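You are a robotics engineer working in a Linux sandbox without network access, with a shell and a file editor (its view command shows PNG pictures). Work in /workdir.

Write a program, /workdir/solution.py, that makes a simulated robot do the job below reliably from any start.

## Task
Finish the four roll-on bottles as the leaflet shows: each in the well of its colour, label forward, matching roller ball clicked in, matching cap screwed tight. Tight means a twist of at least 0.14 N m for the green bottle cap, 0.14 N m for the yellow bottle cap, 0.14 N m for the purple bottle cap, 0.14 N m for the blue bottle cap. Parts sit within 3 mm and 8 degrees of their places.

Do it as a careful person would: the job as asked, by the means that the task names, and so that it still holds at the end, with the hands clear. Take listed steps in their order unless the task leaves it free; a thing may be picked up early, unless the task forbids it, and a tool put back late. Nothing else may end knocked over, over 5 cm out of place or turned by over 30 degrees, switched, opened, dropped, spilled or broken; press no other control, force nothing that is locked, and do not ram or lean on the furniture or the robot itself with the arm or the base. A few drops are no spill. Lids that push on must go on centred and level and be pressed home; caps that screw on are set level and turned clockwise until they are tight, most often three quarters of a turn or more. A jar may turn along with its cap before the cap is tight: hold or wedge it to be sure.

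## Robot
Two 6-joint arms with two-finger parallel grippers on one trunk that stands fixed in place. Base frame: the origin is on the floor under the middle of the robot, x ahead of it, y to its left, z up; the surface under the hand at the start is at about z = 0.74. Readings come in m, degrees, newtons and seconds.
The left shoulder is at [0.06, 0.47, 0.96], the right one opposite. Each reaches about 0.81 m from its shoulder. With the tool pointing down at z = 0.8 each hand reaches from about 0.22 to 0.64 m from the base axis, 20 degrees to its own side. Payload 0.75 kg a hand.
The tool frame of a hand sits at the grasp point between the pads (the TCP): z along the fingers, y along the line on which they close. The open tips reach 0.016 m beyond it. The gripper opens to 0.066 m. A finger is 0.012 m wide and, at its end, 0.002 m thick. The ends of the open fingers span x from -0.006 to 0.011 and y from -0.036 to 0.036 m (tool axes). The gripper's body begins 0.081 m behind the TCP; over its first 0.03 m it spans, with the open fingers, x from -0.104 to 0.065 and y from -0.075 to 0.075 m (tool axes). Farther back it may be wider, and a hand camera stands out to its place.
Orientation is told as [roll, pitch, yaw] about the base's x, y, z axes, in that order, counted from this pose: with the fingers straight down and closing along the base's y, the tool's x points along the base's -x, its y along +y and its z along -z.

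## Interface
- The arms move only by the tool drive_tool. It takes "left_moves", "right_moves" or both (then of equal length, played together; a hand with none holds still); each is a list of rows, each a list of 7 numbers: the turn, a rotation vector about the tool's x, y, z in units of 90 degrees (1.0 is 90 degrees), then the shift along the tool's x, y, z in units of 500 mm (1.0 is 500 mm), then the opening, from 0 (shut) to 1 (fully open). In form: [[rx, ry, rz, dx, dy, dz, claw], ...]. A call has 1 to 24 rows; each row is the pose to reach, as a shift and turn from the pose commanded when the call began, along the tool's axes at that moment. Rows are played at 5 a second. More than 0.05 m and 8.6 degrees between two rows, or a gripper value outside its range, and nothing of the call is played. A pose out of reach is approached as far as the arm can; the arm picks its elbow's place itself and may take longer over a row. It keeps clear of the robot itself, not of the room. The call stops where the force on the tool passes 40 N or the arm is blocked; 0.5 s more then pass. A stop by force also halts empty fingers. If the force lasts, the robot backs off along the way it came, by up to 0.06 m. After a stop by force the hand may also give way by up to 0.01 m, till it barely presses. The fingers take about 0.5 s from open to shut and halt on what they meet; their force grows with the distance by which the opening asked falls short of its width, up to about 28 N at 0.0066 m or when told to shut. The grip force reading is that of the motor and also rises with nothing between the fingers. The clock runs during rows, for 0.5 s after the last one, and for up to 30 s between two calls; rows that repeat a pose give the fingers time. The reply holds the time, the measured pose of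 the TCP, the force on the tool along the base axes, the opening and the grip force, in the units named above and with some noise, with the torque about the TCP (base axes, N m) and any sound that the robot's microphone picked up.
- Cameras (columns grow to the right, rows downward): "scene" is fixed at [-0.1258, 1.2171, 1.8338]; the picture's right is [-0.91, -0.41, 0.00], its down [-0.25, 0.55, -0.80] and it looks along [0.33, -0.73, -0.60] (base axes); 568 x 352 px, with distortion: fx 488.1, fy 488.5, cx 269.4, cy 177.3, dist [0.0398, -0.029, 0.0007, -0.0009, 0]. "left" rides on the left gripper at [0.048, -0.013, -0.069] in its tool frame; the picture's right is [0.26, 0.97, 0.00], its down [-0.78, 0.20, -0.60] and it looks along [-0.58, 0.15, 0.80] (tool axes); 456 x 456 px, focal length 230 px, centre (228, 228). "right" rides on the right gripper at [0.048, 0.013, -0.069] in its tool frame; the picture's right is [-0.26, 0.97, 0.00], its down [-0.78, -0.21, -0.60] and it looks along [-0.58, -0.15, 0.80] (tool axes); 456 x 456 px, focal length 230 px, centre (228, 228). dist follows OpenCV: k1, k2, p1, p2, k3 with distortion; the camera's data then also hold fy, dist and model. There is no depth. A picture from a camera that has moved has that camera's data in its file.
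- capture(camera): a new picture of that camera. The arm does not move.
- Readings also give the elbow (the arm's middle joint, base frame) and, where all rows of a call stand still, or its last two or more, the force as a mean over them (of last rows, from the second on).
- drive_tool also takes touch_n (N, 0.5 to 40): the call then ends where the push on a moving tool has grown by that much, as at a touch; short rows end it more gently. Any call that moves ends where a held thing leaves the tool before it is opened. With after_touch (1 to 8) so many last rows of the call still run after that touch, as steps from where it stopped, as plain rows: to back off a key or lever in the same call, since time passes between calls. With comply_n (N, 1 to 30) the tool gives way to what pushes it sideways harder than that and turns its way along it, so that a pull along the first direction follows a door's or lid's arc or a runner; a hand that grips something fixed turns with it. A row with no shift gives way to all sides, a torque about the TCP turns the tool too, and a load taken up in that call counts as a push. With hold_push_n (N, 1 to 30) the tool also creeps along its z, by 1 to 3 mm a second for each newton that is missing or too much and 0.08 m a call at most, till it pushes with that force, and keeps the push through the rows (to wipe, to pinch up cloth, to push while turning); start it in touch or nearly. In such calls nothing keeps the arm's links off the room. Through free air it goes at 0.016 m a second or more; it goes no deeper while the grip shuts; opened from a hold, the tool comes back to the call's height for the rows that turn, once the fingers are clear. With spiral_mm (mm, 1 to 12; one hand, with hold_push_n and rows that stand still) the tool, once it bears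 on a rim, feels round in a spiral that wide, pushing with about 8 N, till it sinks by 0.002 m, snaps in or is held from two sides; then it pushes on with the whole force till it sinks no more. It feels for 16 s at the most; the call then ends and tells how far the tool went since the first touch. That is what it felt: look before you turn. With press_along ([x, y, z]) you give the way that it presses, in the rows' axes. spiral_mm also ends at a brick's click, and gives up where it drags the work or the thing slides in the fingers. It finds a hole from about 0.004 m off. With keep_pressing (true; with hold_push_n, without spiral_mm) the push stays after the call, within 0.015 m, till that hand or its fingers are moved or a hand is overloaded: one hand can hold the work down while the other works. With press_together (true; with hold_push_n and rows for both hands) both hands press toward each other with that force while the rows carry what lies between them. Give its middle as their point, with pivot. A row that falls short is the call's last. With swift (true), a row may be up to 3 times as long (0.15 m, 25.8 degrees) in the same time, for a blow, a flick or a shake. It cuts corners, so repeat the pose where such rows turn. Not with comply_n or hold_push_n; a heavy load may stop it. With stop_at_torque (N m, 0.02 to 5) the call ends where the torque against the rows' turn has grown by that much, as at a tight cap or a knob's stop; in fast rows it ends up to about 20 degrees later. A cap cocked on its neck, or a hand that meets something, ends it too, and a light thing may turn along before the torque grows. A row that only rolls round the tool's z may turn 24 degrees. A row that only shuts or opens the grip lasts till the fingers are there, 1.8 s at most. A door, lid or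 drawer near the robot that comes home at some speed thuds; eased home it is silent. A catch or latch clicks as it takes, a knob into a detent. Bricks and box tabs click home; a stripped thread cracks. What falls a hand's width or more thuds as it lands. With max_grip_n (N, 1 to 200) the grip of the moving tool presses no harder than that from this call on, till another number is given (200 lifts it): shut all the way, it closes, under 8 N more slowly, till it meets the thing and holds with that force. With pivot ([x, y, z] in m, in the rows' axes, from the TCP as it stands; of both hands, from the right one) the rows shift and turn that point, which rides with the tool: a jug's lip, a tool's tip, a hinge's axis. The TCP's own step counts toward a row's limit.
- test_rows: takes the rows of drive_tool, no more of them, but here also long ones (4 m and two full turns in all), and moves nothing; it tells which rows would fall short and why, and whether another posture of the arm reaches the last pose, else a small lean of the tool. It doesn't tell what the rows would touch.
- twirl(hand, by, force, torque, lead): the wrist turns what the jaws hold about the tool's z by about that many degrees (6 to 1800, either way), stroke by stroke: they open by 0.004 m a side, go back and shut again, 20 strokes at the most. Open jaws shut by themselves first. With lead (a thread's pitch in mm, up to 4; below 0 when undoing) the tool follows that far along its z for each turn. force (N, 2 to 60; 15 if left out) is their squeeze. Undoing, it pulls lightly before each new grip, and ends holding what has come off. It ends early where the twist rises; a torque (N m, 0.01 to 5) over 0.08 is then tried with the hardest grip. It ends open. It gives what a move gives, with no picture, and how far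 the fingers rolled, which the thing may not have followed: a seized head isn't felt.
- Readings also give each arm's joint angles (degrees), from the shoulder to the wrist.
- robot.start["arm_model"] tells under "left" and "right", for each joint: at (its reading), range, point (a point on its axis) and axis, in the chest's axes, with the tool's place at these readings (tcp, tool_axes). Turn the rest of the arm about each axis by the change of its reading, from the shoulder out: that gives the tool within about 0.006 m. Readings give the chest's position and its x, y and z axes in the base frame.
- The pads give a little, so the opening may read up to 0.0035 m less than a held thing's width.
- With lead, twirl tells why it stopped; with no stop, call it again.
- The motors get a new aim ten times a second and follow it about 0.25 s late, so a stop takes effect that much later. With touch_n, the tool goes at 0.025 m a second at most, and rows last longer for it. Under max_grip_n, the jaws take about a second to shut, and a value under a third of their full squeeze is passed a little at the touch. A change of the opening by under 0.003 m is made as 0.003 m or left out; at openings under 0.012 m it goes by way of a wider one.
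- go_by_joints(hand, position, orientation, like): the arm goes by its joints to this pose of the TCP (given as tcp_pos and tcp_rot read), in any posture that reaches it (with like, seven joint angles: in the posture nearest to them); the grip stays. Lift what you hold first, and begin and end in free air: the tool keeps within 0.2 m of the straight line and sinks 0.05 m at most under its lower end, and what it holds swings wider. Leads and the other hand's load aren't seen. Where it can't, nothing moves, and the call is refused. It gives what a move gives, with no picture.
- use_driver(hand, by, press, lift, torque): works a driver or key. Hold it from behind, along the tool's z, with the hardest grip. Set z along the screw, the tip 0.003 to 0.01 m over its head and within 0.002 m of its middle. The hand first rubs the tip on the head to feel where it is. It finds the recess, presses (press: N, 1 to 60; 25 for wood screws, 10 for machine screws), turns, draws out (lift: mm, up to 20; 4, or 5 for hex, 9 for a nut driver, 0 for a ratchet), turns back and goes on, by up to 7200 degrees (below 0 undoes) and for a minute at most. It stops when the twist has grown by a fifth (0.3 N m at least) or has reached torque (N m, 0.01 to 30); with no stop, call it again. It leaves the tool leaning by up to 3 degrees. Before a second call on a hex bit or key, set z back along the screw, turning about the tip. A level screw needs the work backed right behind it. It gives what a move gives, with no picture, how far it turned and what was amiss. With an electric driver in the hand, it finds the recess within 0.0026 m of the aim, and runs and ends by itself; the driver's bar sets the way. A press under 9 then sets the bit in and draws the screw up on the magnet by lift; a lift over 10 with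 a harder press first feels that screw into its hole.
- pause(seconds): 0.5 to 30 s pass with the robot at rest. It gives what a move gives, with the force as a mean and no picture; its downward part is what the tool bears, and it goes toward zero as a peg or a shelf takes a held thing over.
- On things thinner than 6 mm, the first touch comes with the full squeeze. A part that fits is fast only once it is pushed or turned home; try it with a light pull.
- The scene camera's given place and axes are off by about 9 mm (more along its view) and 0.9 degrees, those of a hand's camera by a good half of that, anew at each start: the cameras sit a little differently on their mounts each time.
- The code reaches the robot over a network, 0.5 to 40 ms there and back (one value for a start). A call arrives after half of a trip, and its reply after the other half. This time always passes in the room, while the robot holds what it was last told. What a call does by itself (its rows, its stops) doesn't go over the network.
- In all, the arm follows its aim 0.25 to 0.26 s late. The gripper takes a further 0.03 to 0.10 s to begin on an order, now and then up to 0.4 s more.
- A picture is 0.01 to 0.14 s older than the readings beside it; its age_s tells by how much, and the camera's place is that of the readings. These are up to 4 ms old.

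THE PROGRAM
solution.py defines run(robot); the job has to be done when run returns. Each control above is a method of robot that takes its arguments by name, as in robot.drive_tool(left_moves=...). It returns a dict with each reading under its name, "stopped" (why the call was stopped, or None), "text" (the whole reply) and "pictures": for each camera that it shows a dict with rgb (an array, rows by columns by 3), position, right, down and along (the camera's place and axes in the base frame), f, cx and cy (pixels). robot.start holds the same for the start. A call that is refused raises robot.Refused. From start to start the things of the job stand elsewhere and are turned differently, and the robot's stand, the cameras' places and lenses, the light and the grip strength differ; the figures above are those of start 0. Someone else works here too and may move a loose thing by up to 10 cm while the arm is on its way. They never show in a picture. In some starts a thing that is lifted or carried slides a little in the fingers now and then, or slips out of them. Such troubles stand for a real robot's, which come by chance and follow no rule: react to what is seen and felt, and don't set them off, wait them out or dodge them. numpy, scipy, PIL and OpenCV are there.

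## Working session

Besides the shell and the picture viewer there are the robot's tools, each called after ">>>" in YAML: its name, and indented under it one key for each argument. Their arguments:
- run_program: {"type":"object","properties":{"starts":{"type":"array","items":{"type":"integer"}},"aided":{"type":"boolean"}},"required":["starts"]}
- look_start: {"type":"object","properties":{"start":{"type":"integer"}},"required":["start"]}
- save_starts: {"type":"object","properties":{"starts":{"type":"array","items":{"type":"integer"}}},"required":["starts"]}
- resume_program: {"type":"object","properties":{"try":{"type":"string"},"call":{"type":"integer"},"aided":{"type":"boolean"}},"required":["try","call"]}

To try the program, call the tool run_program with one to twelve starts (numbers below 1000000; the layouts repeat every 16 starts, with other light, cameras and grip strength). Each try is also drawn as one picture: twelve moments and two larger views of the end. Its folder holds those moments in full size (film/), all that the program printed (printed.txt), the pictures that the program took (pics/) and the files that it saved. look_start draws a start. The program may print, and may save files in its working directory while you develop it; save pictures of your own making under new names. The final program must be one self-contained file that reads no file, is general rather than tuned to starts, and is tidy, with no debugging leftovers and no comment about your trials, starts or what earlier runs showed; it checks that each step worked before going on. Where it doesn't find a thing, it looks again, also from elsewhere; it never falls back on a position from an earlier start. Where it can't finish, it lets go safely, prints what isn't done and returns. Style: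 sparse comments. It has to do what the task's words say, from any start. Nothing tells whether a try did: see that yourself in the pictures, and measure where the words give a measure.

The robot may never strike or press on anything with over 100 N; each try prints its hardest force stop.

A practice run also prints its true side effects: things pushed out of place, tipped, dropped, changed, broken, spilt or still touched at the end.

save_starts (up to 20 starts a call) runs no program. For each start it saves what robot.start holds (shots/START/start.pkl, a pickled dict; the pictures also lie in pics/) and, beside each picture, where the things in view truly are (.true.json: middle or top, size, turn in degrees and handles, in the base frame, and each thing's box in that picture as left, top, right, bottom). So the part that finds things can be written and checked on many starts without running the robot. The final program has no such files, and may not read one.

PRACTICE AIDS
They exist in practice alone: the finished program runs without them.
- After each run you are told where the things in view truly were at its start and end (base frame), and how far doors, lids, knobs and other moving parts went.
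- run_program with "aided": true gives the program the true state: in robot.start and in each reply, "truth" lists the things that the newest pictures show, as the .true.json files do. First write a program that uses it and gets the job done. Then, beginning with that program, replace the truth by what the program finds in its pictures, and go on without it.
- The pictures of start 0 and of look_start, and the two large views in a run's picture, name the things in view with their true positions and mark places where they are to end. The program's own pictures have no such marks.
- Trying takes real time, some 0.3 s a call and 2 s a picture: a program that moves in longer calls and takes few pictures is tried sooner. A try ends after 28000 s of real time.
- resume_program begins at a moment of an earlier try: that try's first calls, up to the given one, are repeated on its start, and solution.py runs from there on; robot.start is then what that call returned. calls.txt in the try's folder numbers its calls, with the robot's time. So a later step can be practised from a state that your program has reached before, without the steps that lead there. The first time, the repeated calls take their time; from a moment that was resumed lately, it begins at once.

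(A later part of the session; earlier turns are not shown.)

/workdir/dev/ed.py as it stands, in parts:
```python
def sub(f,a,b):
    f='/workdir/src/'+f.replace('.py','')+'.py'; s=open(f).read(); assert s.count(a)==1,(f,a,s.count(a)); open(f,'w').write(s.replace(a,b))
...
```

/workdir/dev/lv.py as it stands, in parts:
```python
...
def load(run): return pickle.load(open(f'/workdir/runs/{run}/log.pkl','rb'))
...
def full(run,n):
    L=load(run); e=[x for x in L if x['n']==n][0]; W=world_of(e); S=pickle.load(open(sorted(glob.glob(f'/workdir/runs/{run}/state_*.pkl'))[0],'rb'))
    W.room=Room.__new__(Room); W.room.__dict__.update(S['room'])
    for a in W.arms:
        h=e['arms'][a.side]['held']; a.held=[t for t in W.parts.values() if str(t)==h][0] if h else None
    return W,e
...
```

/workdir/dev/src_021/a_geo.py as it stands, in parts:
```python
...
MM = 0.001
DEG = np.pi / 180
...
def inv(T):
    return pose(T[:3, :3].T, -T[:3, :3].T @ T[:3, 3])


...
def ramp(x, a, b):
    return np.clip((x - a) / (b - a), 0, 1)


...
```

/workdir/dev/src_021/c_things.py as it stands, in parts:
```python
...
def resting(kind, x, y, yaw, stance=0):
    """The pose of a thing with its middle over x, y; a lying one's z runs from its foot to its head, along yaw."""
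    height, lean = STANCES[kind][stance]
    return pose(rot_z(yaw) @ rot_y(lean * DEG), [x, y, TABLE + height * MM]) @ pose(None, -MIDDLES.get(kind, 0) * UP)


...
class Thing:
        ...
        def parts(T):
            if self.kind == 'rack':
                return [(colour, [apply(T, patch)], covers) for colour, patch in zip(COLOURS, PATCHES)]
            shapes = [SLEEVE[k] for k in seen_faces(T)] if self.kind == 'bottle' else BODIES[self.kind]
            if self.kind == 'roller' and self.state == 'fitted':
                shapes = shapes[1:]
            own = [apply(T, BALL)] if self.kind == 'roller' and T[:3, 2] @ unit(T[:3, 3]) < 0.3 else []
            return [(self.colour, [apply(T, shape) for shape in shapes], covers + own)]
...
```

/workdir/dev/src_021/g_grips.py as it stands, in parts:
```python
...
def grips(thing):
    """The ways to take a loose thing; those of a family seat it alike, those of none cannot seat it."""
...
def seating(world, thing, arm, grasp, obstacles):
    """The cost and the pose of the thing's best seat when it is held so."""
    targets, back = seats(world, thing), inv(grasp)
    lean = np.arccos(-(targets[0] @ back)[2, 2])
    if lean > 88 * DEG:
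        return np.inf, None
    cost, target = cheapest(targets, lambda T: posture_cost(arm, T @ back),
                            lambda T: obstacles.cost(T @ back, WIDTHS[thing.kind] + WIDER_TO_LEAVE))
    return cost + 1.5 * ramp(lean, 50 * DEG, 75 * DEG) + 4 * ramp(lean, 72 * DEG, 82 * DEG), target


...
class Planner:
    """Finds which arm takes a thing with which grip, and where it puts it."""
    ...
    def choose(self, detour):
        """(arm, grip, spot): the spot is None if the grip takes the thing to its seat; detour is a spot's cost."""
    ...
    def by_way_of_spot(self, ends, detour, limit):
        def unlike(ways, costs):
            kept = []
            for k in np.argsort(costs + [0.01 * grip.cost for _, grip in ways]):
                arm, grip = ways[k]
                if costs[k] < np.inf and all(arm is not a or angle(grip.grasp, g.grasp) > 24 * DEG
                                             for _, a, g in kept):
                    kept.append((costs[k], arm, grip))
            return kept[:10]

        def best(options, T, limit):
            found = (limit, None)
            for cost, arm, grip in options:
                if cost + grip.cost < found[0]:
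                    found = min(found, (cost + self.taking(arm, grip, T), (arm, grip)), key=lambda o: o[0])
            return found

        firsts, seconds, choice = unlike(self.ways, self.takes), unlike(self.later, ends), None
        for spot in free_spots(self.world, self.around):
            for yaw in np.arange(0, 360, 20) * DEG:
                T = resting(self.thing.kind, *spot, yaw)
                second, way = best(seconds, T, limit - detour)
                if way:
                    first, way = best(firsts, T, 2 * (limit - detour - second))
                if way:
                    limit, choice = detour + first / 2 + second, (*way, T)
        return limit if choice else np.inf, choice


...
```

View /workdir/v/a.png

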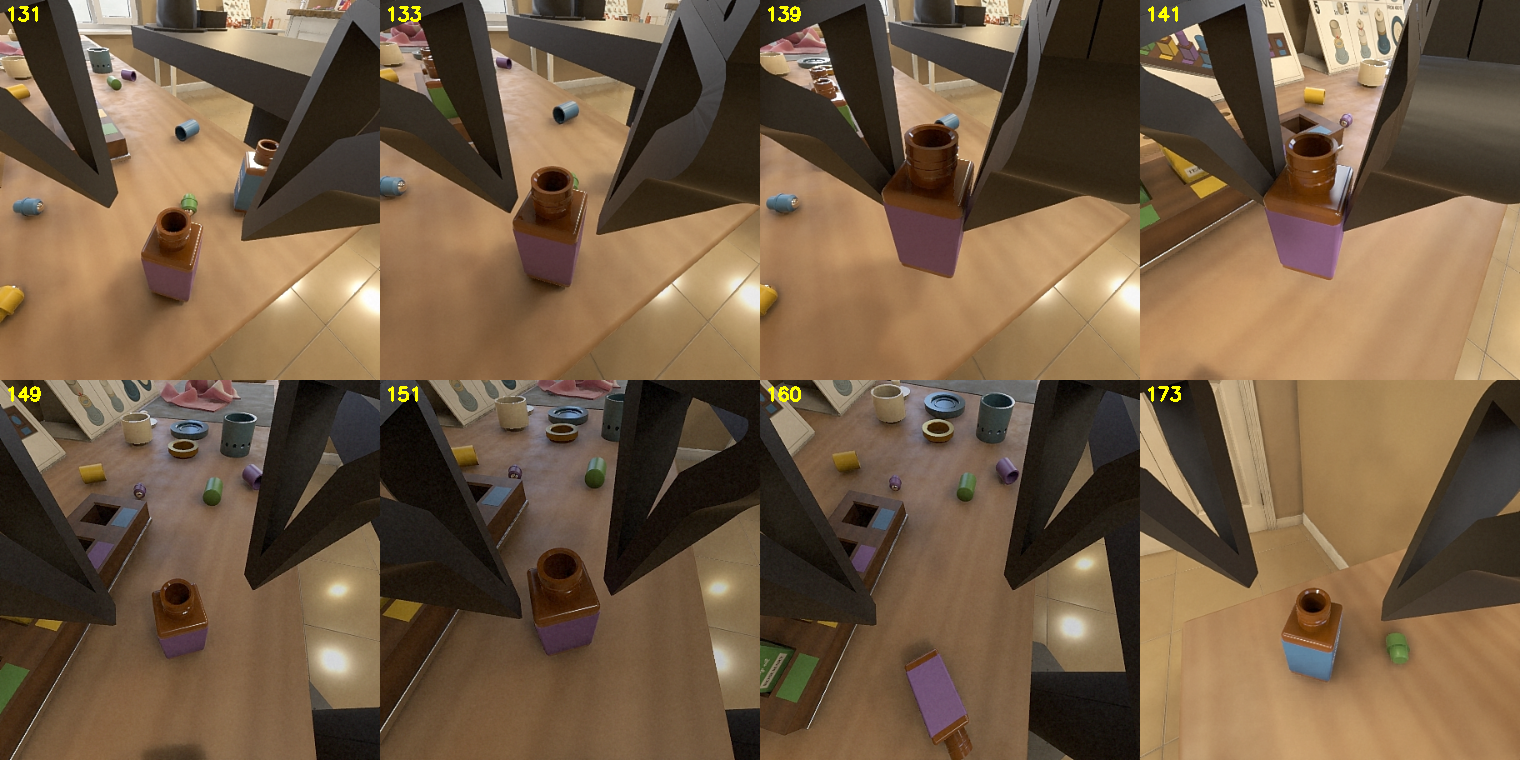

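```bash
cd /workdir && ls -d runs/*start33 runs/*start1 runs/*start17; ls runs/*start33/*.pkl; cat dev/t46.py; cat src/c_things.py
```

```text
runs/002_start1
runs/006_start17
runs/007_start1
runs/008_start1
runs/009_start1
runs/010_start1
runs/011_start1
runs/012_start1
runs/013_start1
runs/016_start33
runs/017_start33
runs/016_start33/log.pkl
runs/016_start33/state_138.pkl
runs/016_start33/state_208.pkl
runs/016_start33/state_257.pkl
runs/016_start33/state_289.pkl
runs/016_start33/state_334.pkl
runs/016_start33/state_364.pkl
runs/016_start33/state_443.pkl
runs/016_start33/state_48.pkl
runs/016_start33/state_542.pkl
runs/016_start33/state_58.pkl
runs/017_start33/log.pkl
# synthetic layouts: t46.py seed0 n [hard]
exec(open('/workdir/dev/lv.py').read().split("if __name__")[0])
RUNS=['016_start%d'%s for s in range(32,40)]+['019_start%d'%s for s in range(40,48)]
_W={}
def make(seed,hard):
    rng=np.random.default_rng(seed); run=RUNS[seed%16]
    if run not in _W: _W[run]=pickle.dumps(full(run,49)[0].__dict__['room'].__dict__),load(run)[48]
    room,e=_W[run]; W=world_of(e); W.room=Room.__new__(Room); W.room.__dict__.update(pickle.loads(room))
    for t in W.parts.values(): t.state='lost'
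    O=Obstacles(W,[W.rack]); done=[]
    for t in rng.permutation(list(W.parts.values())):
        while True:
            p=rng.uniform([.24,-.28],[.68,.39]); l=abs(apply(inv(W.rack.T),[*p,TABLE])[:2])-[.118,.038]; d=norm(np.maximum(l,0))
            far=min(norm(p-[.06,.47]),norm(p-[.06,-.47])); big=.008*(t.kind=='bottle')
            if far<.678 and d>.031+big and all(norm(p-q.place[:2])>.046+big/2+.004*(q.kind=='bottle') for q in done) and O.distance(np.array([[*p,TABLE+.01]]))>.045 and (not hard or d<.08 or rng.random()<.15): break
        t.T=resting(t.kind,*p,rng.uniform(0,7)); t.state='loose'; done.append(t)
    W.room.places=np.array([t.place[:2] for t in W.known()]); return W
class Sim(Job):
    def __init__(s,W): s.world=W; s.arms=W.arms; s.busy=None; s.robot=type('R',(),dict(Refused=KeyError)); s.moves=0; s.worst=0
    def find_all(s): pass
    def examine(s,t): pass
    def take(s,arm,t,grip):
        P=Planner.__new__(Planner); P.around=Obstacles(s.world,[t]); s.worst=max(s.worst,P.taking(arm,grip,grip.T)); arm.held=t; t.state='held'; arm.grasp=grip.grasp
    def put_down(s,arm,spot): t=arm.held; t.T,t.state,arm.held=spot,'loose',None; s.moves+=1
    def fit_(s,t):
        arm=s.fetch(t); t.T,t.state,arm.held=seats(s.world,t)[0],'fitted',None
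    set_on=click_in=screw_on=fit_
    def recover(s): pass
    def finish(s): pass
    def attempt(s,step,*things,tries=1):
        try: step(*things); return True
        except Trouble as e:
            if things: t=things[0]; s.notes.append('%s %s'%(t,(t.place[:2]/MM).round()))
            return False
if __name__=='__main__':
    a,n=int(sys.argv[1]),int(sys.argv[2]); bad=0; mv=[]; t0=time.time(); ws=[]
    for seed in (range(a,a+n) if n else map(int,sys.argv[4:])):
        J=Sim(make(seed,int(sys.argv[3]))); J.notes=[]; u=J.work(); mv.append(J.moves); ws.append(J.worst)
        if u: bad+=1; print(seed,J.notes,flush=True)
    print('bad',bad,'of',len(mv),'moves %.1f'%np.mean(mv),'worst',np.percentile(ws,[50,80,95,100]).round(1),'%.0fs each'%((time.time()-t0)/len(mv)))
# ---------------------------------------------------------------- the things

PITCH, RACK_TOP, WELL_Y, WELL_FLOOR = 55.0, 32.2, 6.0, 10.0
BOTTLE_HEIGHT = 74.0
PATCHES = [box([x - 15.27, x + 15.27], [-33.3, -15.7], [RACK_TOP]) for x in (np.arange(4) - 1.5) * PITCH]
SLEEVE = [np.array([[x, y, z] for x, y in ((14.4, -14.8), (14.8, -14.4), (14.8, 14.4), (14.4, 14.8))
                    for z in (5.4, 51.5)]) @ rot_z(k * np.pi / 2).T * MM for k in range(4)]
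WELL_WALLS = [box([15.5], [-17, 17], [0, RACK_TOP]) @ rot_z(k * np.pi / 2).T for k in range(4)]
BODIES = {
    'rack': [box([-118, 118], [-38, 38], [0, RACK_TOP])],
    'bottle': [box([-15, 15], [-15, 15], [0, 57]), lathe((9, 57), (9, BOTTLE_HEIGHT), n=12)],
    'roller': [lathe((5.24, -11.5), (6.34, -10.08), (6.34, -3.67)), lathe((8.7, -3.67), (8.7, -2)),
               lathe((7.92, -2), (7.92, 6.16), (5.58, 8.44))],
    'cap': [lathe((12.5, -16.5), (12.5, 15.3), (11.2, 16.5))],
}
BALL = lathe((4.6, 8.5), (3.6, 10.3), (1.5, 11.5), n=12)
WIDTHS = {'bottle': 30 * MM, 'roller': 16.5 * MM, 'cap': 25 * MM}
LENGTHS = {'roller': 23 * MM, 'cap': 33 * MM}
MIDDLES = {'bottle': 28.45 * MM}
# How a thing can rest on the table, as the height of its middle and its tilt; the usual way comes first.
STANCES = {'rack': [(0, 0)], 'patch': [(RACK_TOP, 0)], 'bottle': [(28.45, 0), (15, 90)],
           'roller': [(8.6, 95), (11.5, 0)], 'cap': [(12.5, 90), (16.5, 0)]}


def resting(kind, x, y, yaw, stance=0):
    """The pose of a thing with its middle over x, y; a lying one's z runs from its foot to its head, along yaw."""
    height, lean = STANCES[kind][stance]
    return pose(rot_z(yaw) @ rot_y(lean * DEG), [x, y, TABLE + height * MM]) @ pose(None, -MIDDLES.get(kind, 0) * UP)


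def seen_faces(T):
    eye = inv(T)[:3, 3]
    return [k for k in range(4) if rot_z(k * np.pi / 2)[:, 0] @ eye > 0.025]


class Thing:
    """The rack, a bottle (label on its -y), a roller or a cap. state: lost, loose, held or fitted."""

    def __init__(self, kind, colour=None, T=None):
        self.kind, self.colour, self.T = kind, colour, T
        self.state = 'lost' if T is None else 'loose'
        self.clues = []

    def __str__(self):
        return f'{self.colour} {self.kind}' if self.colour else self.kind

    @property
    def place(self):
        return self.T[:3, 3]

    @property
    def middle(self):
        return apply(self.T, MIDDLES.get(self.kind, 0) * UP)

    @property
    def lying(self):
        return abs(self.T[2, 2]) < 0.7

    @property
    def yaw(self):
        return heading(self.T[:3, 2 if self.lying else 0])

    def model(self, covers):
        """Its coloured parts for a Fit."""
        def parts(T):
            if self.kind == 'rack':
                return [(colour, [apply(T, patch)], covers) for colour, patch in zip(COLOURS, PATCHES)]
            shapes = [SLEEVE[k] for k in seen_faces(T)] if self.kind == 'bottle' else BODIES[self.kind]
            if self.kind == 'roller' and self.state == 'fitted':
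                shapes = shapes[1:]
            own = [apply(T, BALL)] if self.kind == 'roller' and T[:3, 2] @ unit(T[:3, 3]) < 0.3 else []
            return [(self.colour, [apply(T, shape) for shape in shapes], covers + own)]
        return parts


COMPASS = np.array([[np.cos(a), np.sin(a)] for a in np.arange(24) * np.pi / 12])
GUESSES = {('patch', 0): range(0, 180, 10), ('bottle', 0): range(0, 90, 10), ('bottle', 1): range(0, 180, 10),
           ('roller', 0): range(0, 360, 15), ('roller', 1): [0], ('cap', 0): range(0, 180, 10), ('cap', 1): [0]}


def blobs(view, colour):
    """The colour's blobs as (middle, extent in each direction, whether that extent is in sight)."""
    hidden = view.mask(view.fingers(), 3)
    mask = ((view.score(colour) > 0.5) & ~hidden).astype(np.uint8)
    mask = cv2.morphologyEx(mask, cv2.MORPH_CLOSE, np.ones((3, 3)))
    beside = cv2.dilate(hidden.astype(np.uint8), np.ones((5, 5))) > 0
    for contour in cv2.findContours(mask, cv2.RETR_EXTERNAL, cv2.CHAIN_APPROX_NONE)[0]:
        if cv2.contourArea(contour) > 45:
            uv = contour[:, 0]
            cut = beside[uv[:, 1], uv[:, 0]] | ~view.within(uv, 1)
            reach = (uv - uv.mean(0)) @ COMPASS.T
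            whole = ~((reach > reach.max(0) - 0.7) & cut[:, None]).any(0)
            if whole.mean() > 0.6:
                yield uv.mean(0), reach.max(0) + 0.4, whole


def match_blob(view, camera, kind, stance, middle, extent, whole):
    """The kind's resting pose that best explains a blob, as (misfit, x, y, yaw)."""
    level = TABLE + STANCES[kind][stance][0] * MM
    spot, back = view.on_plane(middle, level, camera), inv(camera)
    best = (np.inf, 0, 0, 0)
    if not (0.15 < spot[0] < 0.8 and abs(spot[1]) < 0.55 and norm(spot - camera[:3, 3]) < 0.5):
        return best
    for yaw in np.radians(GUESSES[kind, stance]):
        T = back @ resting(kind, spot[0], spot[1], yaw, stance)
        shapes = ([PATCHES[0] - PATCHES[0].mean(0)] if kind == 'patch' else
                  [SLEEVE[k] for k in seen_faces(T)] if kind == 'bottle' else BODIES[kind])
        if shapes:
            shown = ((view.project(apply(T, np.vstack(shapes))) - middle) @ COMPASS.T).max(0)
            A, size = np.column_stack([COMPASS, shown])[whole], shown.mean()
            x = np.linalg.solve(A.T @ A, A.T @ (extent - shown)[whole])
            form = np.std(A @ x - (extent - shown)[whole])
            misfit = np.hypot(form / (0.3 + 0.025 * size), x[2] / (0.07 + 0.5 / size))
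            if misfit < best[0]:
                best = (misfit, *view.on_plane(middle + x[:2], level, camera)[:2], yaw)
    return best


class Hint:
    """What a blob in a picture may be."""

    def __init__(self, view, kind, stance, colour, weight, x, y, yaw):
        self.view, self.kind, self.stance, self.colour, self.weight = view, kind, stance, colour, weight
        self.place, self.yaw = np.array([x, y]), yaw


def hints_in(view, colours=COLOURS, stances=(0,)):
    camera, hints = view.camera, []
    for colour in colours:
        for middle, extent, whole in blobs(view, colour):
            matches = {key: match_blob(view, camera, *key, middle, extent, whole) for key in GUESSES if key[1] in stances}
            limit = min(3., min(match[0] for match in matches.values()) + 1)
            trust = min(1., extent.mean() / 12) * whole.mean() ** 2
            hints += [Hint(view, *key, colour, trust * np.exp(-misfit ** 2 / 4), *where)
                      for key, (misfit, *where) in matches.items() if misfit < limit]
    return hints


def clusters(hints, radius):
    """Groups of hints at one place, the weightiest first."""
    groups = []
    while hints:
        near = [[b for b in hints if norm(a.place - b.place) < radius] for a in hints]
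        groups.append(max(near, key=lambda group: sum(hint.weight for hint in group)))
        hints = [hint for hint in hints if hint not in groups[-1]]
    return groups


def rack_from(hints, radius):
    """The rack's pose on which most of the coloured patches agree, and those patches."""
    patches = [hint for hint in hints if hint.kind == 'patch']
    middles = np.array([PATCHES[COLOURS.index(hint.colour)].mean(0) for hint in patches])
    best = (0, None, [])
    for (i, a), (j, b) in itertools.combinations(enumerate(patches), 2):
        gap = middles[j] - middles[i]
        if a.view is b.view and gap[0] and abs(norm(b.place - a.place) / norm(gap) - 1) < 0.12:
            yaw = heading(b.place - a.place) - heading(gap)
            T = resting('rack', *(a.place - (rot_z(yaw) @ middles[i])[:2]), yaw)
            near = [hint for hint, at in zip(patches, apply(T, middles)) if norm(hint.place - at[:2]) < radius]
            weight = sum(hint.weight for hint in near) * len({hint.colour for hint in near})
            if weight > best[0]:
                best = (weight, T, near)
    return best[1:]


def label_clue(view, bottle, T, hidden):
    """For each face of the bottle, evidence for (above 0) or against its bearing the label."""
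    clue, eye = np.zeros(4), inv(T)[:3, 3]
    grid = np.array([[14.8, y, z] for z in range(12, 47) for y in range(-11, 12)]) * MM
    score, level = view.score(bottle.colour), view.rgb.min(2)
    for k in range(4):
        points = grid @ rot_z(k * np.pi / 2).T
        frontal = unit(eye - points.mean(0)) @ rot_z(k * np.pi / 2)[:, 0]
        uv = view.project(apply(T, points)).reshape(35, 23, 2)
        shown = (view.within(uv) & (sample(hidden, uv) < 0.5)).all(1)
        if frontal < 0.25 or not shown[13:25].all():
            continue
        rows = np.log(sample(level, uv).mean(1) + 8)
        plain = shown & (sample(score, uv).mean(1) > 0.7)
        if plain.sum() >= 6:
            band = np.convolve(rows, np.ones(5) / 5, 'same')[13:22].max() - np.percentile(rows[plain], 30)
            size = frontal * view.f * 8 * MM / norm(eye)
            clue[k] = ramp(size, 1.5, 5) * np.clip((band - 0.2) / 0.1, -1.3, 2)
    return clue


def neck_clue(view, T):
    """How much amber shows where a bottle at T (camera frame) has its neck."""
    uv = view.project(apply(T, lathe((5, 62), (5, 66), (5, 70), n=8)))[None]
    return float((sample(view.score('amber'), uv) * view.within(uv)).mean())


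def opening_clue(view, cap, T, hidden):
    """Evidence that the cap is open at its -z end (above 0) or at the other; a hollow darkens toward its near rim."""
    eye = inv(T)[:3, 3]
    end = np.sign(eye[2])
    frontal = unit(eye - [0, 0, end * 0.0165])[2] * end
    points = lathe(*[(r, end * 16.5) for r in (3, 5, 6.5, 8, 11.3)], n=24)
    uv = view.project(apply(T, points))[None]
    if frontal < 0.3 or not (view.within(uv) & (sample(hidden, uv) < 0.5)).all():
        return 0.
    level = np.log(sample(view.rgb, uv)[0, :-24].mean(1) + 8)
    slope = np.polyfit(points[:-24, :2] @ unit(eye[:2]) / (20 * MM), level, 1)[0]
    size = frontal * view.f * 20 * MM / norm(eye)
    return end * ramp(size, 7, 18) * np.clip((slope + 0.15) / 0.3, -2, 1.5)
```

```bash
cd /workdir && cat src/d_world.py
```

```text
# ---------------------------------------------------------------- the table and the arms' errors

ARM_ERRORS = np.concatenate([[2 * DEG] * 6, [5 * MM] * 3, [0.5 * DEG] * 3, [1.5 * MM] * 3, [0.6 * DEG] * 3])
VIEW_ERRORS = np.array([0.4 * MM] * 3 + [0.1 * DEG] * 3)
ON_TABLE = np.array([4 * MM, 4 * MM, 2 * MM, 1 * DEG, 1 * DEG, 15 * DEG])
CLOSE_UP = np.array([4 * MM, 4 * MM, 0.5 * MM, 0.4 * DEG, 0.4 * DEG, 15 * DEG])
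SEATED = np.array([1.5 * MM, 1.5 * MM, 4 * MM, 2 * DEG, 2 * DEG, 3 * DEG])
ASKEW = np.array([4 * MM, 4 * MM, 4 * MM, 10 * DEG, 10 * DEG, 10 * DEG])
SETTLED = np.array([1 * MM, 1 * MM, 0.7 * MM, 0.4 * DEG, 0.4 * DEG, 0.4 * DEG])


class Sighting:
    """A thing's pose in one picture (camera frame), with the information that the picture gives on it."""

    def __init__(self, view, thing, T, information, pull):
        self.view, self.thing, self.T = view, thing, T
        values, vectors = np.linalg.eigh(information)
        keep = values > 1.
        self.root = np.sqrt(values[keep])[:, None] * vectors.T[keep]
        self.aim = vectors.T[keep] @ pull / np.sqrt(values[keep])


def bearing(hint, thing):
    """A hint as a sighting that tells only in which direction the thing lies."""
    camera = hint.view.camera
    spot = np.append(hint.place, TABLE + STANCES[hint.kind][0][0] * MM)
    own = PATCHES[COLOURS.index(hint.colour)].mean(0) if hint.kind == 'patch' else MIDDLES.get(hint.kind, 0) * UP
    lever = thing.T[:3, :3] @ own
    ray = spot - camera[:3, 3]
    across = np.eye(3) - np.outer(unit(ray), unit(ray))
    J = across @ np.hstack([np.eye(3), np.cross(lever, np.eye(3))]) * hint.view.f / norm(ray) / 1.5
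    return Sighting(hint.view, thing, inv(camera) @ pose(thing.T[:3, :3], spot - lever), J.T @ J * hint.weight, np.zeros(6))


def adjust(arms, sightings, rounds=6):
    """Finds the arms' errors and the things' places that agree best with all sightings."""
    things = list(dict.fromkeys(s.thing for s in sightings))
    views = list(dict.fromkeys(s.view for s in sightings))
    spreads = ([ARM_ERRORS] * len(arms) + [VIEW_ERRORS] * len(views) + [[0.1, 0.1, 1.]] * len(things))
    ends = np.cumsum([0] + [len(spread) for spread in spreads])
    slots = {key: np.arange(a, b) for key, a, b in zip(arms + views + things, ends, ends[1:])}
    prior = np.concatenate(spreads) ** -2.
    slack = {view: np.zeros(6) for view in views}
    for scale in np.geomspace(20, 3, rounds):
        H, g, cameras = np.diag(prior), np.zeros(len(prior)), {}
        for arm in arms:
            g[slots[arm]] = -arm.errors * prior[slots[arm]]
        for view in views:
            g[slots[view]] = -slack[view] * prior[slots[view]]
            C = view.camera
            moved = [view.arm.tool_at(view.joints, 1e-5 * e) @ view.arm.mount for e in np.eye(len(ARM_ERRORS))]
            J = np.array([[*(M - C)[:3, 3], *(M[:3, :3] @ C[:3, :3].T)[[2, 0, 1], [1, 2, 0]]] for M in moved]).T / 1e-5
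            cameras[view] = pose(turn(slack[view][3:]) @ C[:3, :3], C[:3, 3] + slack[view][:3]), np.hstack([J, np.eye(6)])
        for s in sightings:
            camera, J = cameras[s.view]
            seen = camera @ s.T
            spin = Rotation.from_matrix(s.thing.T[:3, :3] @ seen[:3, :3].T).as_rotvec()
            error = s.root @ np.concatenate([s.thing.place - seen[:3, 3], spin]) - s.aim
            lever = np.eye(6)
            lever[:3, 3:] = np.cross(seen[:3, 3] - camera[:3, 3], np.eye(3))
            A = s.root @ np.hstack([-lever @ J, np.eye(6)[:, [0, 1, 5]]])
            columns = np.concatenate([slots[s.view.arm], slots[s.view], slots[s.thing]])
            s.weight = 1 / (1 + error @ error / scale ** 2)
            H[np.ix_(columns, columns)] += s.weight * A.T @ A
            g[columns] -= s.weight * A.T @ error
        step = np.linalg.solve(H, g)
        for arm in arms:
            arm.errors = arm.errors + step[slots[arm]]
        for view in views:
            slack[view] = slack[view] + step[slots[view]]
        for thing in things:
            x, y, yaw = step[slots[thing]]
            thing.T = pose(rot_z(yaw) @ thing.T[:3, :3], thing.place + [x, y, 0])


class World:
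    def __init__(self, arms):
        self.arms, self.room = arms, None
        self.rack = Thing('rack')
        self.parts = {(kind, colour): Thing(kind, colour) for kind in ('bottle', 'roller', 'cap') for colour in COLOURS}

    def known(self):
        return [thing for thing in [self.rack, *self.parts.values()] if thing.state != 'lost']

    def covers(self, view, thing, T):
        """The fingers and the things that may hide the thing at T, in the camera frame."""
        back, shapes = inv(view.camera), view.fingers()
        middle = apply(back @ T, BODIES[thing.kind][0].mean(0))
        for other in self.known():
            if other.kind == thing.kind and other.colour == thing.colour:
                continue
            if other.kind == 'rack' and thing.kind == 'bottle' and self.in_rack(T[:3, 3]):
                sunk = back @ shifted(T, (TABLE - T[2, 3]) * UP)
                shapes += [apply(sunk, WELL_WALLS[k]) for k in seen_faces(sunk)]
                continue
            for shape in BODIES[other.kind]:
                points = apply(back @ other.T, shape)
                if other.kind == 'rack':
                    eye, spot = inv(back @ other.T)[:3, 3], apply(inv(other.T), T[:3, 3])
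                    nearer = ((np.sign(spot[:2]) * (eye - spot)[:2] < 0) | (abs(spot[:2]) < [0.118, 0.038])).all()
                else:
                    nearer = thing.kind == 'rack' or norm(points.mean(0)) < norm(middle)
                if nearer:
                    shapes.append(points)
        return shapes

    def fit(self, view, thing, T=None, spread=ON_TABLE, search=0., axes=np.eye(3), across=(1, 1, 0)):
        """Fits the thing near the pose T (base frame) in one picture; None if it is out of view."""
        T = thing.T if T is None else T
        camera = view.camera
        guess = inv(camera) @ T
        middle = apply(guess, BODIES[thing.kind][0].mean(0))
        if middle[2] < 0.03 or not view.within(view.project(middle), -200 if thing.kind == 'rack' else -10):
            return None
        model, axes = thing.model(self.covers(view, thing, T)), camera[:3, :3].T @ axes
        start = best_shift(view, model, guess, lattice(search * np.array(across), search / 6) @ axes.T) if search else None
        slack = max(0.2, 0.25 * MM * view.f / norm(middle)) if thing.kind == 'bottle' else 0.2
        fit = Fit(view, model, guess, spread, axes, start, slack=slack)
        fit.pose = camera @ fit.T
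        return fit

    def sight(self, view, thing):
        fit = self.fit(view, thing)
        if fit and fit.good > 0.6 and fit.seen > 25:
            return Sighting(view, thing, fit.T, fit.information, fit.pull)

    def support(self, views, thing):
        """How well the pictures bear out the thing's pose, and the pose refined."""
        weights, moves, neck = [], [], 0.
        for view in views:
            if norm(view.camera[:3, 3] - thing.place) < 0.45:
                fit = self.fit(view, thing, spread=ON_TABLE * 0.6)
                if fit and fit.good > 0.5:
                    weights.append(min(fit.seen, 70) / 70 * ramp(fit.good, 0.5, 0.9))
                    moves.append(untwist(inv(thing.T) @ slid(thing.T, fit.pose)))
                    neck += weights[-1] * neck_clue(view, fit.T) * (thing.kind == 'bottle' and thing.lying)
        if not sum(weights):
            return 0., thing.T
        return 0.8 * sum(weights) + 0.3 * neck if thing.kind == 'bottle' and thing.lying else sum(weights), \
            thing.T @ twist(np.average(moves, 0, weights))

    def in_rack(self, place):
        return self.rack.T is not None and (abs(apply(inv(self.rack.T), [*place[:2], TABLE])[:2]) < [0.118, 0.038]).all()

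    def in_the_open(self, place):
        """Whether a place is neither on the rack nor behind a board, whose drawings look like parts."""
        boxes = self.room.boxes if self.room else []
        return not (self.in_rack(place) or any((abs(apply(inv(T), [*place, TABLE + 0.01])) < half).all() for T, half in boxes))

    def rough_calibration(self, views):
        hints = [hint for view in views for hint in hints_in(view)]
        self.rack.T, patches = rack_from(hints, 0.03)
        if self.rack.T is None:
            raise Trouble('the rack is not in sight')
        sightings = [bearing(hint, self.rack) for hint in patches]
        for kind, colour in self.parts:
            own = [h for h in hints if (h.kind, h.colour) == (kind, colour) and not self.in_rack(h.place)]
            for group in clusters(own, 0.025)[:1]:
                thing = Thing(kind, colour, resting(kind, *group[0].place, 0))
                sightings += [bearing(hint, thing) for hint in group]
        adjust(self.arms, sightings)

    def discover(self, views, things, enough=0.9, stances=(0,)):
        """Looks for the things all over the pictures."""
        colours = [c for c in COLOURS if any(thing.colour in (c, None) for thing in things)]
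        hints = [hint for view in views for hint in hints_in(view, colours, stances)]
        for thing in things:
            if thing.kind == 'rack':
                poses = [T for T in rack_from(hints, 0.008)[:1] if T is not None]
            else:
                poses = [T for stance in stances for T in self.candidates(hints, thing, stance)]
                poses += [thing.T] if thing.T is not None else []
            trials = [self.support(views, Thing(thing.kind, thing.colour, T)) for T in poses]
            support, T = max(trials, key=lambda trial: trial[0], default=(0, None))
            if support > enough:
                if thing.T is None or norm(thing.place - T[:3, 3]) > 3 * MM or abs(thing.T[:3, 2] @ T[:3, 2]) < 0.98:
                    thing.T, thing.clues = T, []
                thing.state = 'loose'

    def candidates(self, hints, thing, stance):
        rivals = [other.middle[:2] for other in self.known() if other is not thing and other.kind != 'rack']
        own = [h for h in hints if (h.kind, h.stance, h.colour) == (thing.kind, stance, thing.colour)
               and self.in_the_open(h.place) and all(norm(h.place - rival) > 0.012 for rival in rivals)]
        for group in clusters(own, 0.01)[:3]:
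            place = np.average([hint.place for hint in group], 0, [hint.weight for hint in group])
            yaws = [hint.yaw for hint in sorted(group, key=lambda hint: -hint.weight)[:3]]
            if (thing.kind, stance) in (('roller', 0), ('bottle', 1)):
                yaws.append(yaws[0] + np.pi)
            yield from (resting(thing.kind, *place, yaw, stance) for yaw in set(yaws))

    def rack_shift(self, view, place):
        """How far the picture has the rack off its known pose at that place; 0 if it cannot tell."""
        fit = self.fit(view, self.rack, spread=SETTLED)
        if fit and fit.shown > 70:
            return norm((apply(fit.pose @ inv(self.rack.T), place) - place)[:2]) if fit.good > 0.6 else np.inf
        fits = [self.fit(view, thing, spread=SETTLED) for thing in self.known()
                if thing.kind == 'bottle' and thing.state == 'fitted']
        return 0. if max([fit.good for fit in fits if fit and fit.shown > 120], default=1) > 0.4 else np.inf

    def near_seat(self, view, thing):
        """The pose in which the picture shows a fitted thing, or None, and whether that is its seat."""
        for spread, search, good in ((SEATED, 0, 0.6), (ASKEW, 0.024, 0.75)):
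            fit = self.fit(view, thing, spread=spread, search=search, across=(0.25, 0.25, 1))
            if fit and fit.good > good and fit.seen > 40:
                seen = Thing(thing.kind, thing.colour, fit.pose)
                if thing.kind == 'bottle':
                    self.read_clues(view, seen, fit)
                off = inv(thing.T) @ seen.T
                aside = np.cross(seen.middle - thing.middle, unit(thing.middle - view.camera[:3, 3]))
                return seen.T, norm(aside) < 3.5 * MM and tilt(off) < 8 * DEG and (thing.kind != 'bottle' or off[0, 0] > 0.9)
        return None, False

    def calibrate(self, views):
        for _ in range(2):
            sightings = [self.sight(view, thing) for view in views for thing in self.known()
                         if norm(view.camera[:3, 3] - thing.place) < 0.5]
            adjust(self.arms, [s for s in sightings if s])

    def read_clues(self, view, thing, fit=None):
        """Notes what the picture tells of a bottle's label or a cap's open end, and turns the pose to suit."""
        fit = fit or self.fit(view, thing, spread=ON_TABLE * 0.5)
        if not has_look_alikes(thing) or not fit or fit.good < 0.5:
            return
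        hidden = view.mask(self.covers(view, thing, thing.T), 2).astype(np.float32)
        if thing.kind == 'cap':
            clue = opening_clue(view, thing, fit.T, hidden)
            clue = np.array([clue, -clue]) / 2
        else:
            clue = np.roll(label_clue(view, thing, fit.T, hidden), 1)
        thing.clues.append(clue)
        k = int(np.argmax(sum(thing.clues)))
        thing.clues = [np.roll(c, -k) for c in thing.clues]
        thing.T = thing.T @ pose(rot_x(k * np.pi) if thing.kind == 'cap' else rot_z(k * np.pi / 2))


def has_look_alikes(thing):
    return thing.kind == 'cap' or thing.kind == 'bottle' and not thing.lying


def certainty(thing):
    """By how much the thing's pose leads the best of its look-alikes."""
    if not has_look_alikes(thing):
        return np.inf
    return sum(thing.clues)[0] - sum(thing.clues)[1:].max() if thing.clues else 0.
```

```bash
cd /workdir && cat dev/lv.py | head -50; cat > dev/t60.py <<'E'
exec(open('/workdir/dev/lv.py').read().split("if __name__")[0])
S=pickle.load(open('/workdir/runs/016_start33/state_138.pkl','rb'))
W=full('016_start33',138)[0]
for t in W.parts.values(): print(t,t.state,(t.place/MM).round())
b=W.parts['bottle','purple']; W.parts['cap','blue'].state='lost'
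for yaw in range(0,360,45):
    b.T=resting('bottle',.32,.015,yaw*DEG+5*DEG,1); b.state='loose'
    G=grips(b); P=Planner(W,b)
    print(yaw,len(G),sorted({round(np.degrees(np.arccos(-(g.T@inv(g.grasp))[2,2]))) for g in G})[-3:],np.sort(P.takes)[:3].round(1),np.isfinite(P.takes).sum(),end=' ')
    try: a,g,s=P.choose(2.5); print(a.side,s[:2,3])
    except Trouble as e: print(e)
E
python3 dev/t60.py
```

```text
# lv.py run from to [p]  : lists calls; with p draws the pictures
exec(open('/workdir/dev/off.py').read())
import os
class LA(Arm):
    def __init__(s,side,d): s.side=side; s.shoulder=np.array([.06,.47*SIDES[side],.96]); s.errors=d['errors']; s.mount=d['mount']; s.told_mount=d['told']; s.grasp=d['grasp']; s.held=None; s.sounds=''; s.goal=d['goal']; s.width=d['width']; s.joints=d['joints']
LA.torque=property(lambda s: np.array(s.reply[s.side+"_wrist_torque"]))
def load(run): return pickle.load(open(f'/workdir/runs/{run}/log.pkl','rb'))
_F={}
def picfile(run,e):
    if run not in _F:
        fs=sorted(glob.glob(f"/workdir/runs/{run}/pics/*_*.png"),key=lambda f:int(os.path.basename(f).split('_')[0])); caps=[x['n'] for x in load(run) if x['name']=='capture']; _F[run]=dict(zip(caps,fs[len(fs)-len(caps):]))
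    return _F[run][e['n']]
def view_of(run,e,later=None):
    s=e['args']['camera']; a=LA(s,(later or e)['arms'][s]); p=dict(e['pic'],rgb=cv2.imread(picfile(run,e))[...,::-1])
    return View(p,a,backward(a.shoulder,camera_pose(p)@inv(a.told_mount)),e['arms'][s]['width'])
def world_of(e,arms=None):
    W=World(arms or [LA(s,e['arms'][s]) for s in SIDES])
    for t in [W.rack,*W.parts.values()]: t.state,t.T=e['things'][str(t)]
    return W
def side_of(e): return e['args'].get('hand') or e['args'].get('camera') or ('left' if 'left_moves' in e['args'] else 'right')
def overlay(run,e,nxt,k=2):
    v=view_of(run,e); W=world_of(nxt); im=None; d=nxt['arms'][v.arm.side]
    for t in W.known():
        T=v.tool@d['grasp'] if d['held']==str(t) else t.T
        sh=PATCHES if t.kind=='rack' else BODIES[t.kind]
        im=draw(v,[apply(inv(v.camera)@T,s) for s in sh],(255,0,0) if t.state!='held' else (0,255,255),im,k)
    return im[::-1,::-1]
def full(run,n):
    L=load(run); e=[x for x in L if x['n']==n][0]; W=world_of(e); S=pickle.load(open(sorted(glob.glob(f'/workdir/runs/{run}/state_*.pkl'))[0],'rb'))
    W.room=Room.__new__(Room); W.room.__dict__.update(S['room'])
    for a in W.arms:
        h=e['arms'][a.side]['held']; a.held=[t for t in W.parts.values() if str(t)==h][0] if h else None
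    return W,e
if __name__=='__main__':
    run=sys.argv[1]; L=load(run); a,b=int(sys.argv[2]),int(sys.argv[3]); ims=[]; lab=[]; np.set_printoptions(precision=1)
    for i,e in enumerate(L):
        if not a<=e['n']<=b: continue
        s=side_of(e); r=e['reply']; st='/'.join(x.split(':')[0] for x in e['stack'][2:] if not x.startswith(('play','follow','call','work','g:','attempt','body')))
        if e['name']=='capture':
            if 'p' not in sys.argv[4:]: print(e['n'],'LOOK',s,st)
            else: ims.append(overlay(run,e,L[min(i+1,len(L)-1)])); lab.append('%d %s'%(e['n'],st[-40:]))
        elif 'p' not in sys.argv[4:]:
            A=LA(s,e['arms'][s]); A.note(r); G=A.tool_at(A.goal); T=A.tool
            print(e['n'],s[0],st[-44:],len(e['args'].get(s+'_moves',[])),'t%.0f'%r['time_s'],'p',(T[:3,3]-[0,0,TABLE])/MM,'err',(T-G)[:3,3]/MM,'%.1f'%(norm(untwist(inv(G)@T)[3:])/DEG),'F',A.force,'Tz %.2f'%A.torque[2],'w%.1f'%(A.width/MM),'g%.0f'%r[s+'_grasp_force'],r['stopped'] or '')
    if ims:
        n=len(ims); cols=2 if n<=4 else 3 if n<=9 else 4 if n<=16 else 5
        montage(ims,cols,'/workdir/v/a.png',min(1,1800/cols/912),lab)
green bottle fitted [461.  28. 750.]
yellow bottle loose [673. 225. 740.]
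purple bottle loose [438. 231. 740.]
blue bottle loose [332. 200. 740.]
green roller loose [393. 177. 749.]
yellow roller loose [544. 193. 749.]
purple roller loose [ 459. -225.  749.]
blue roller loose [529. 106. 749.]
green cap loose [ 355. -244.  752.]
yellow cap loose [ 546. -246.  752.]
purple cap loose [ 301. -300.  752.]
blue cap loose [317.  42. 752.]
0 194 [50, 51, 53] [0. 0. 0.] 181 no way to reach the purple bottle
45 194 [50, 51, 53] [0. 0. 0.] 198 left [ 0.34 -0.06]
90 194 [50, 51, 53] [0. 0. 0.] 199 no way to reach the purple bottle
135 194 [50, 51, 53] [0. 0. 0.] 156 no way to reach the purple bottle
180 194 [50, 51, 53] [0. 0. 0.] 164 no way to reach the purple bottle
225 194 [50, 51, 53] [0. 0. 0.] 174 no way to reach the purple bottle
270 194 [50, 51, 53] [0. 0. 0.] 205 right [ 0.42 -0.28]
315 194 [50, 51, 53] [0. 0. 0.] 165 right [ 0.38 -0.18]
```

```bash
cd /workdir && cat dev/ed.py; python3 - <<'E'
exec(open('dev/ed.py').read())
sub('g_grips','''        firsts, seconds, choice = unlike(self.ways, self.takes), unlike(self.later, ends), None
''','''        usual = resting(self.thing.kind, 0, 0, 0)
        leans = np.array([lean_of(usual @ inv(grip.grasp)) for _, grip in self.ways])
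        firsts = unlike(self.ways, np.where(leans < 75 * DEG, self.takes + 3 * ramp(leans, 50 * DEG, 75 * DEG), np.inf))
        seconds, choice = unlike(self.later, ends), None
''')
sub('g_grips','''    lean = np.arccos(-(targets[0] @ back)[2, 2])
''','''    lean = lean_of(targets[0] @ back)
''')
E
cat src/a_geo.py
```

```text
def sub(f,a,b):
    f='/workdir/src/'+f.replace('.py','')+'.py'; s=open(f).read(); assert s.count(a)==1,(f,a,s.count(a)); open(f,'w').write(s.replace(a,b))
def between(f,a,b,new):
    f='/workdir/src/'+f.replace('.py','')+'.py'; s=open(f).read(); i=s.index(a); j=s.index(b,i) if b else len(s); open(f,'w').write(s[:i]+new+s[j:])
"""Finishes four roll-on bottles: bottles into the rack, rollers clicked in, caps screwed tight."""
import contextlib
import itertools

import cv2
import numpy as np
from scipy.spatial.transform import Rotation

COLOURS = ('green', 'yellow', 'purple', 'blue')
TABLE = 0.74
MM = 0.001
DEG = np.pi / 180
UP = np.array([0., 0., 1.])


class Trouble(Exception):
    """A step did not work."""


class Changed(Trouble):
    """A thing is not where it was."""


class Stopped(Trouble):
    """The robot ended a move early."""


# ---------------------------------------------------------------- geometry

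def rot_x(a):
    c, s = np.cos(a), np.sin(a)
    return np.array([[1., 0, 0], [0, c, -s], [0, s, c]])


def rot_y(a):
    c, s = np.cos(a), np.sin(a)
    return np.array([[c, 0, s], [0, 1., 0], [-s, 0, c]])


def rot_z(a):
    c, s = np.cos(a), np.sin(a)
    return np.array([[c, -s, 0], [s, c, 0], [0, 0, 1.]])


def turn(vector):
    return cv2.Rodrigues(np.asarray(vector, float))[0]


def pose(R=None, p=(0, 0, 0)):
    T = np.eye(4)
    T[:3, 3] = p
    if R is not None:
        T[:3, :3] = R
    return T


def inv(T):
    return pose(T[:3, :3].T, -T[:3, :3].T @ T[:3, 3])


def apply(T, points):
    return np.asarray(points) @ T[:3, :3].T + T[:3, 3]


def shifted(T, by):
    return pose(T[:3, :3], T[:3, 3] + by)


def slid(T, toward):
    """T, shifted and turned on the level to match toward."""
    M = toward[:3, :3] @ T[:3, :3].T
    return pose(rot_z(np.arctan2(M[1, 0] - M[0, 1], M[0, 0] + M[1, 1])) @ T[:3, :3], [*toward[:2, 3], T[2, 3]])


def twist(x):
    return pose(turn(x[3:6]), x[:3])


def untwist(T):
    return np.concatenate([T[:3, 3], Rotation.from_matrix(T[:3, :3]).as_rotvec()])


def angle(A, B):
    return norm(untwist(inv(A) @ B)[3:])


def norm(v):
    return float(np.linalg.norm(v))


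def unit(v):
    return np.asarray(v) / (norm(v) + 1e-12)


def wrap(a, period=2 * np.pi):
    return (a + period / 2) % period - period / 2


def heading(v):
    return np.arctan2(v[1], v[0])


def ramp(x, a, b):
    return np.clip((x - a) / (b - a), 0, 1)


def tilt(T):
    return float(np.arccos(np.clip(T[2, 2], -1, 1)))


def box(x, y, z):
    """Corners of a box whose extents are given in mm."""
    return np.array(list(itertools.product(x, y, z)), float) * MM


def lathe(*profile, n=32):
    """Points of a round body whose (radius, height) pairs are given in mm."""
    a = np.arange(n) * 2 * np.pi / n
    return np.vstack([np.column_stack([r * np.cos(a), r * np.sin(a), np.full(n, z)]) for r, z in profile]) * MM


# ---------------------------------------------------------------- kinematics

DOWN = np.diag([-1., 1., -1.])
SIDES = {'left': 1, 'right': -1}
UPPER_ARM, ELBOW_BEND = np.hypot(0.3, 0.05955), np.arctan2(0.05955, 0.3)
FOREARM, HAND = 0.3, 0.1997


def facing(yaw, lean=0., roll=0.):
    """Tool axes with the fingers leaning toward the heading yaw and the camera behind them."""
    return rot_z(yaw) @ rot_x(roll) @ rot_y(-lean) @ DOWN


def forward(shoulder, q):
    """The tool's pose and the elbow's place at the joint angles q."""
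    waist = rot_z(q[0])
    elbow = shoulder + waist @ rot_y(q[1] + ELBOW_BEND)[:, 2] * UPPER_ARM
    forearm = waist @ rot_y(q[1] + q[2])
    R = forearm @ rot_z(q[3]) @ rot_y(q[4]) @ rot_z(q[5])
    return pose(R, elbow + forearm[:, 2] * FOREARM + R[:, 2] * HAND), elbow


def backward(shoulder, T):
    """The joint angles for a tool pose; out of reach, the arm is stretched toward it."""
    w = T[:3, 3] - T[:3, 2] * HAND - shoulder
    waist = heading(w)
    bend = np.arccos(np.clip((w @ w - UPPER_ARM ** 2 - FOREARM ** 2) / (2 * UPPER_ARM * FOREARM), -1, 1))
    upper = np.arctan2(np.hypot(w[0], w[1]), w[2]) - np.arctan2(FOREARM * np.sin(bend),
                                                                UPPER_ARM + FOREARM * np.cos(bend))
    M = (rot_z(waist) @ rot_y(upper + bend)).T @ T[:3, :3]
    return np.array([waist, upper - ELBOW_BEND, bend + ELBOW_BEND, np.arctan2(M[1, 2], M[0, 2]),
                     np.arccos(np.clip(M[2, 2], -1, 1)), np.arctan2(M[2, 1], -M[2, 0])])
```

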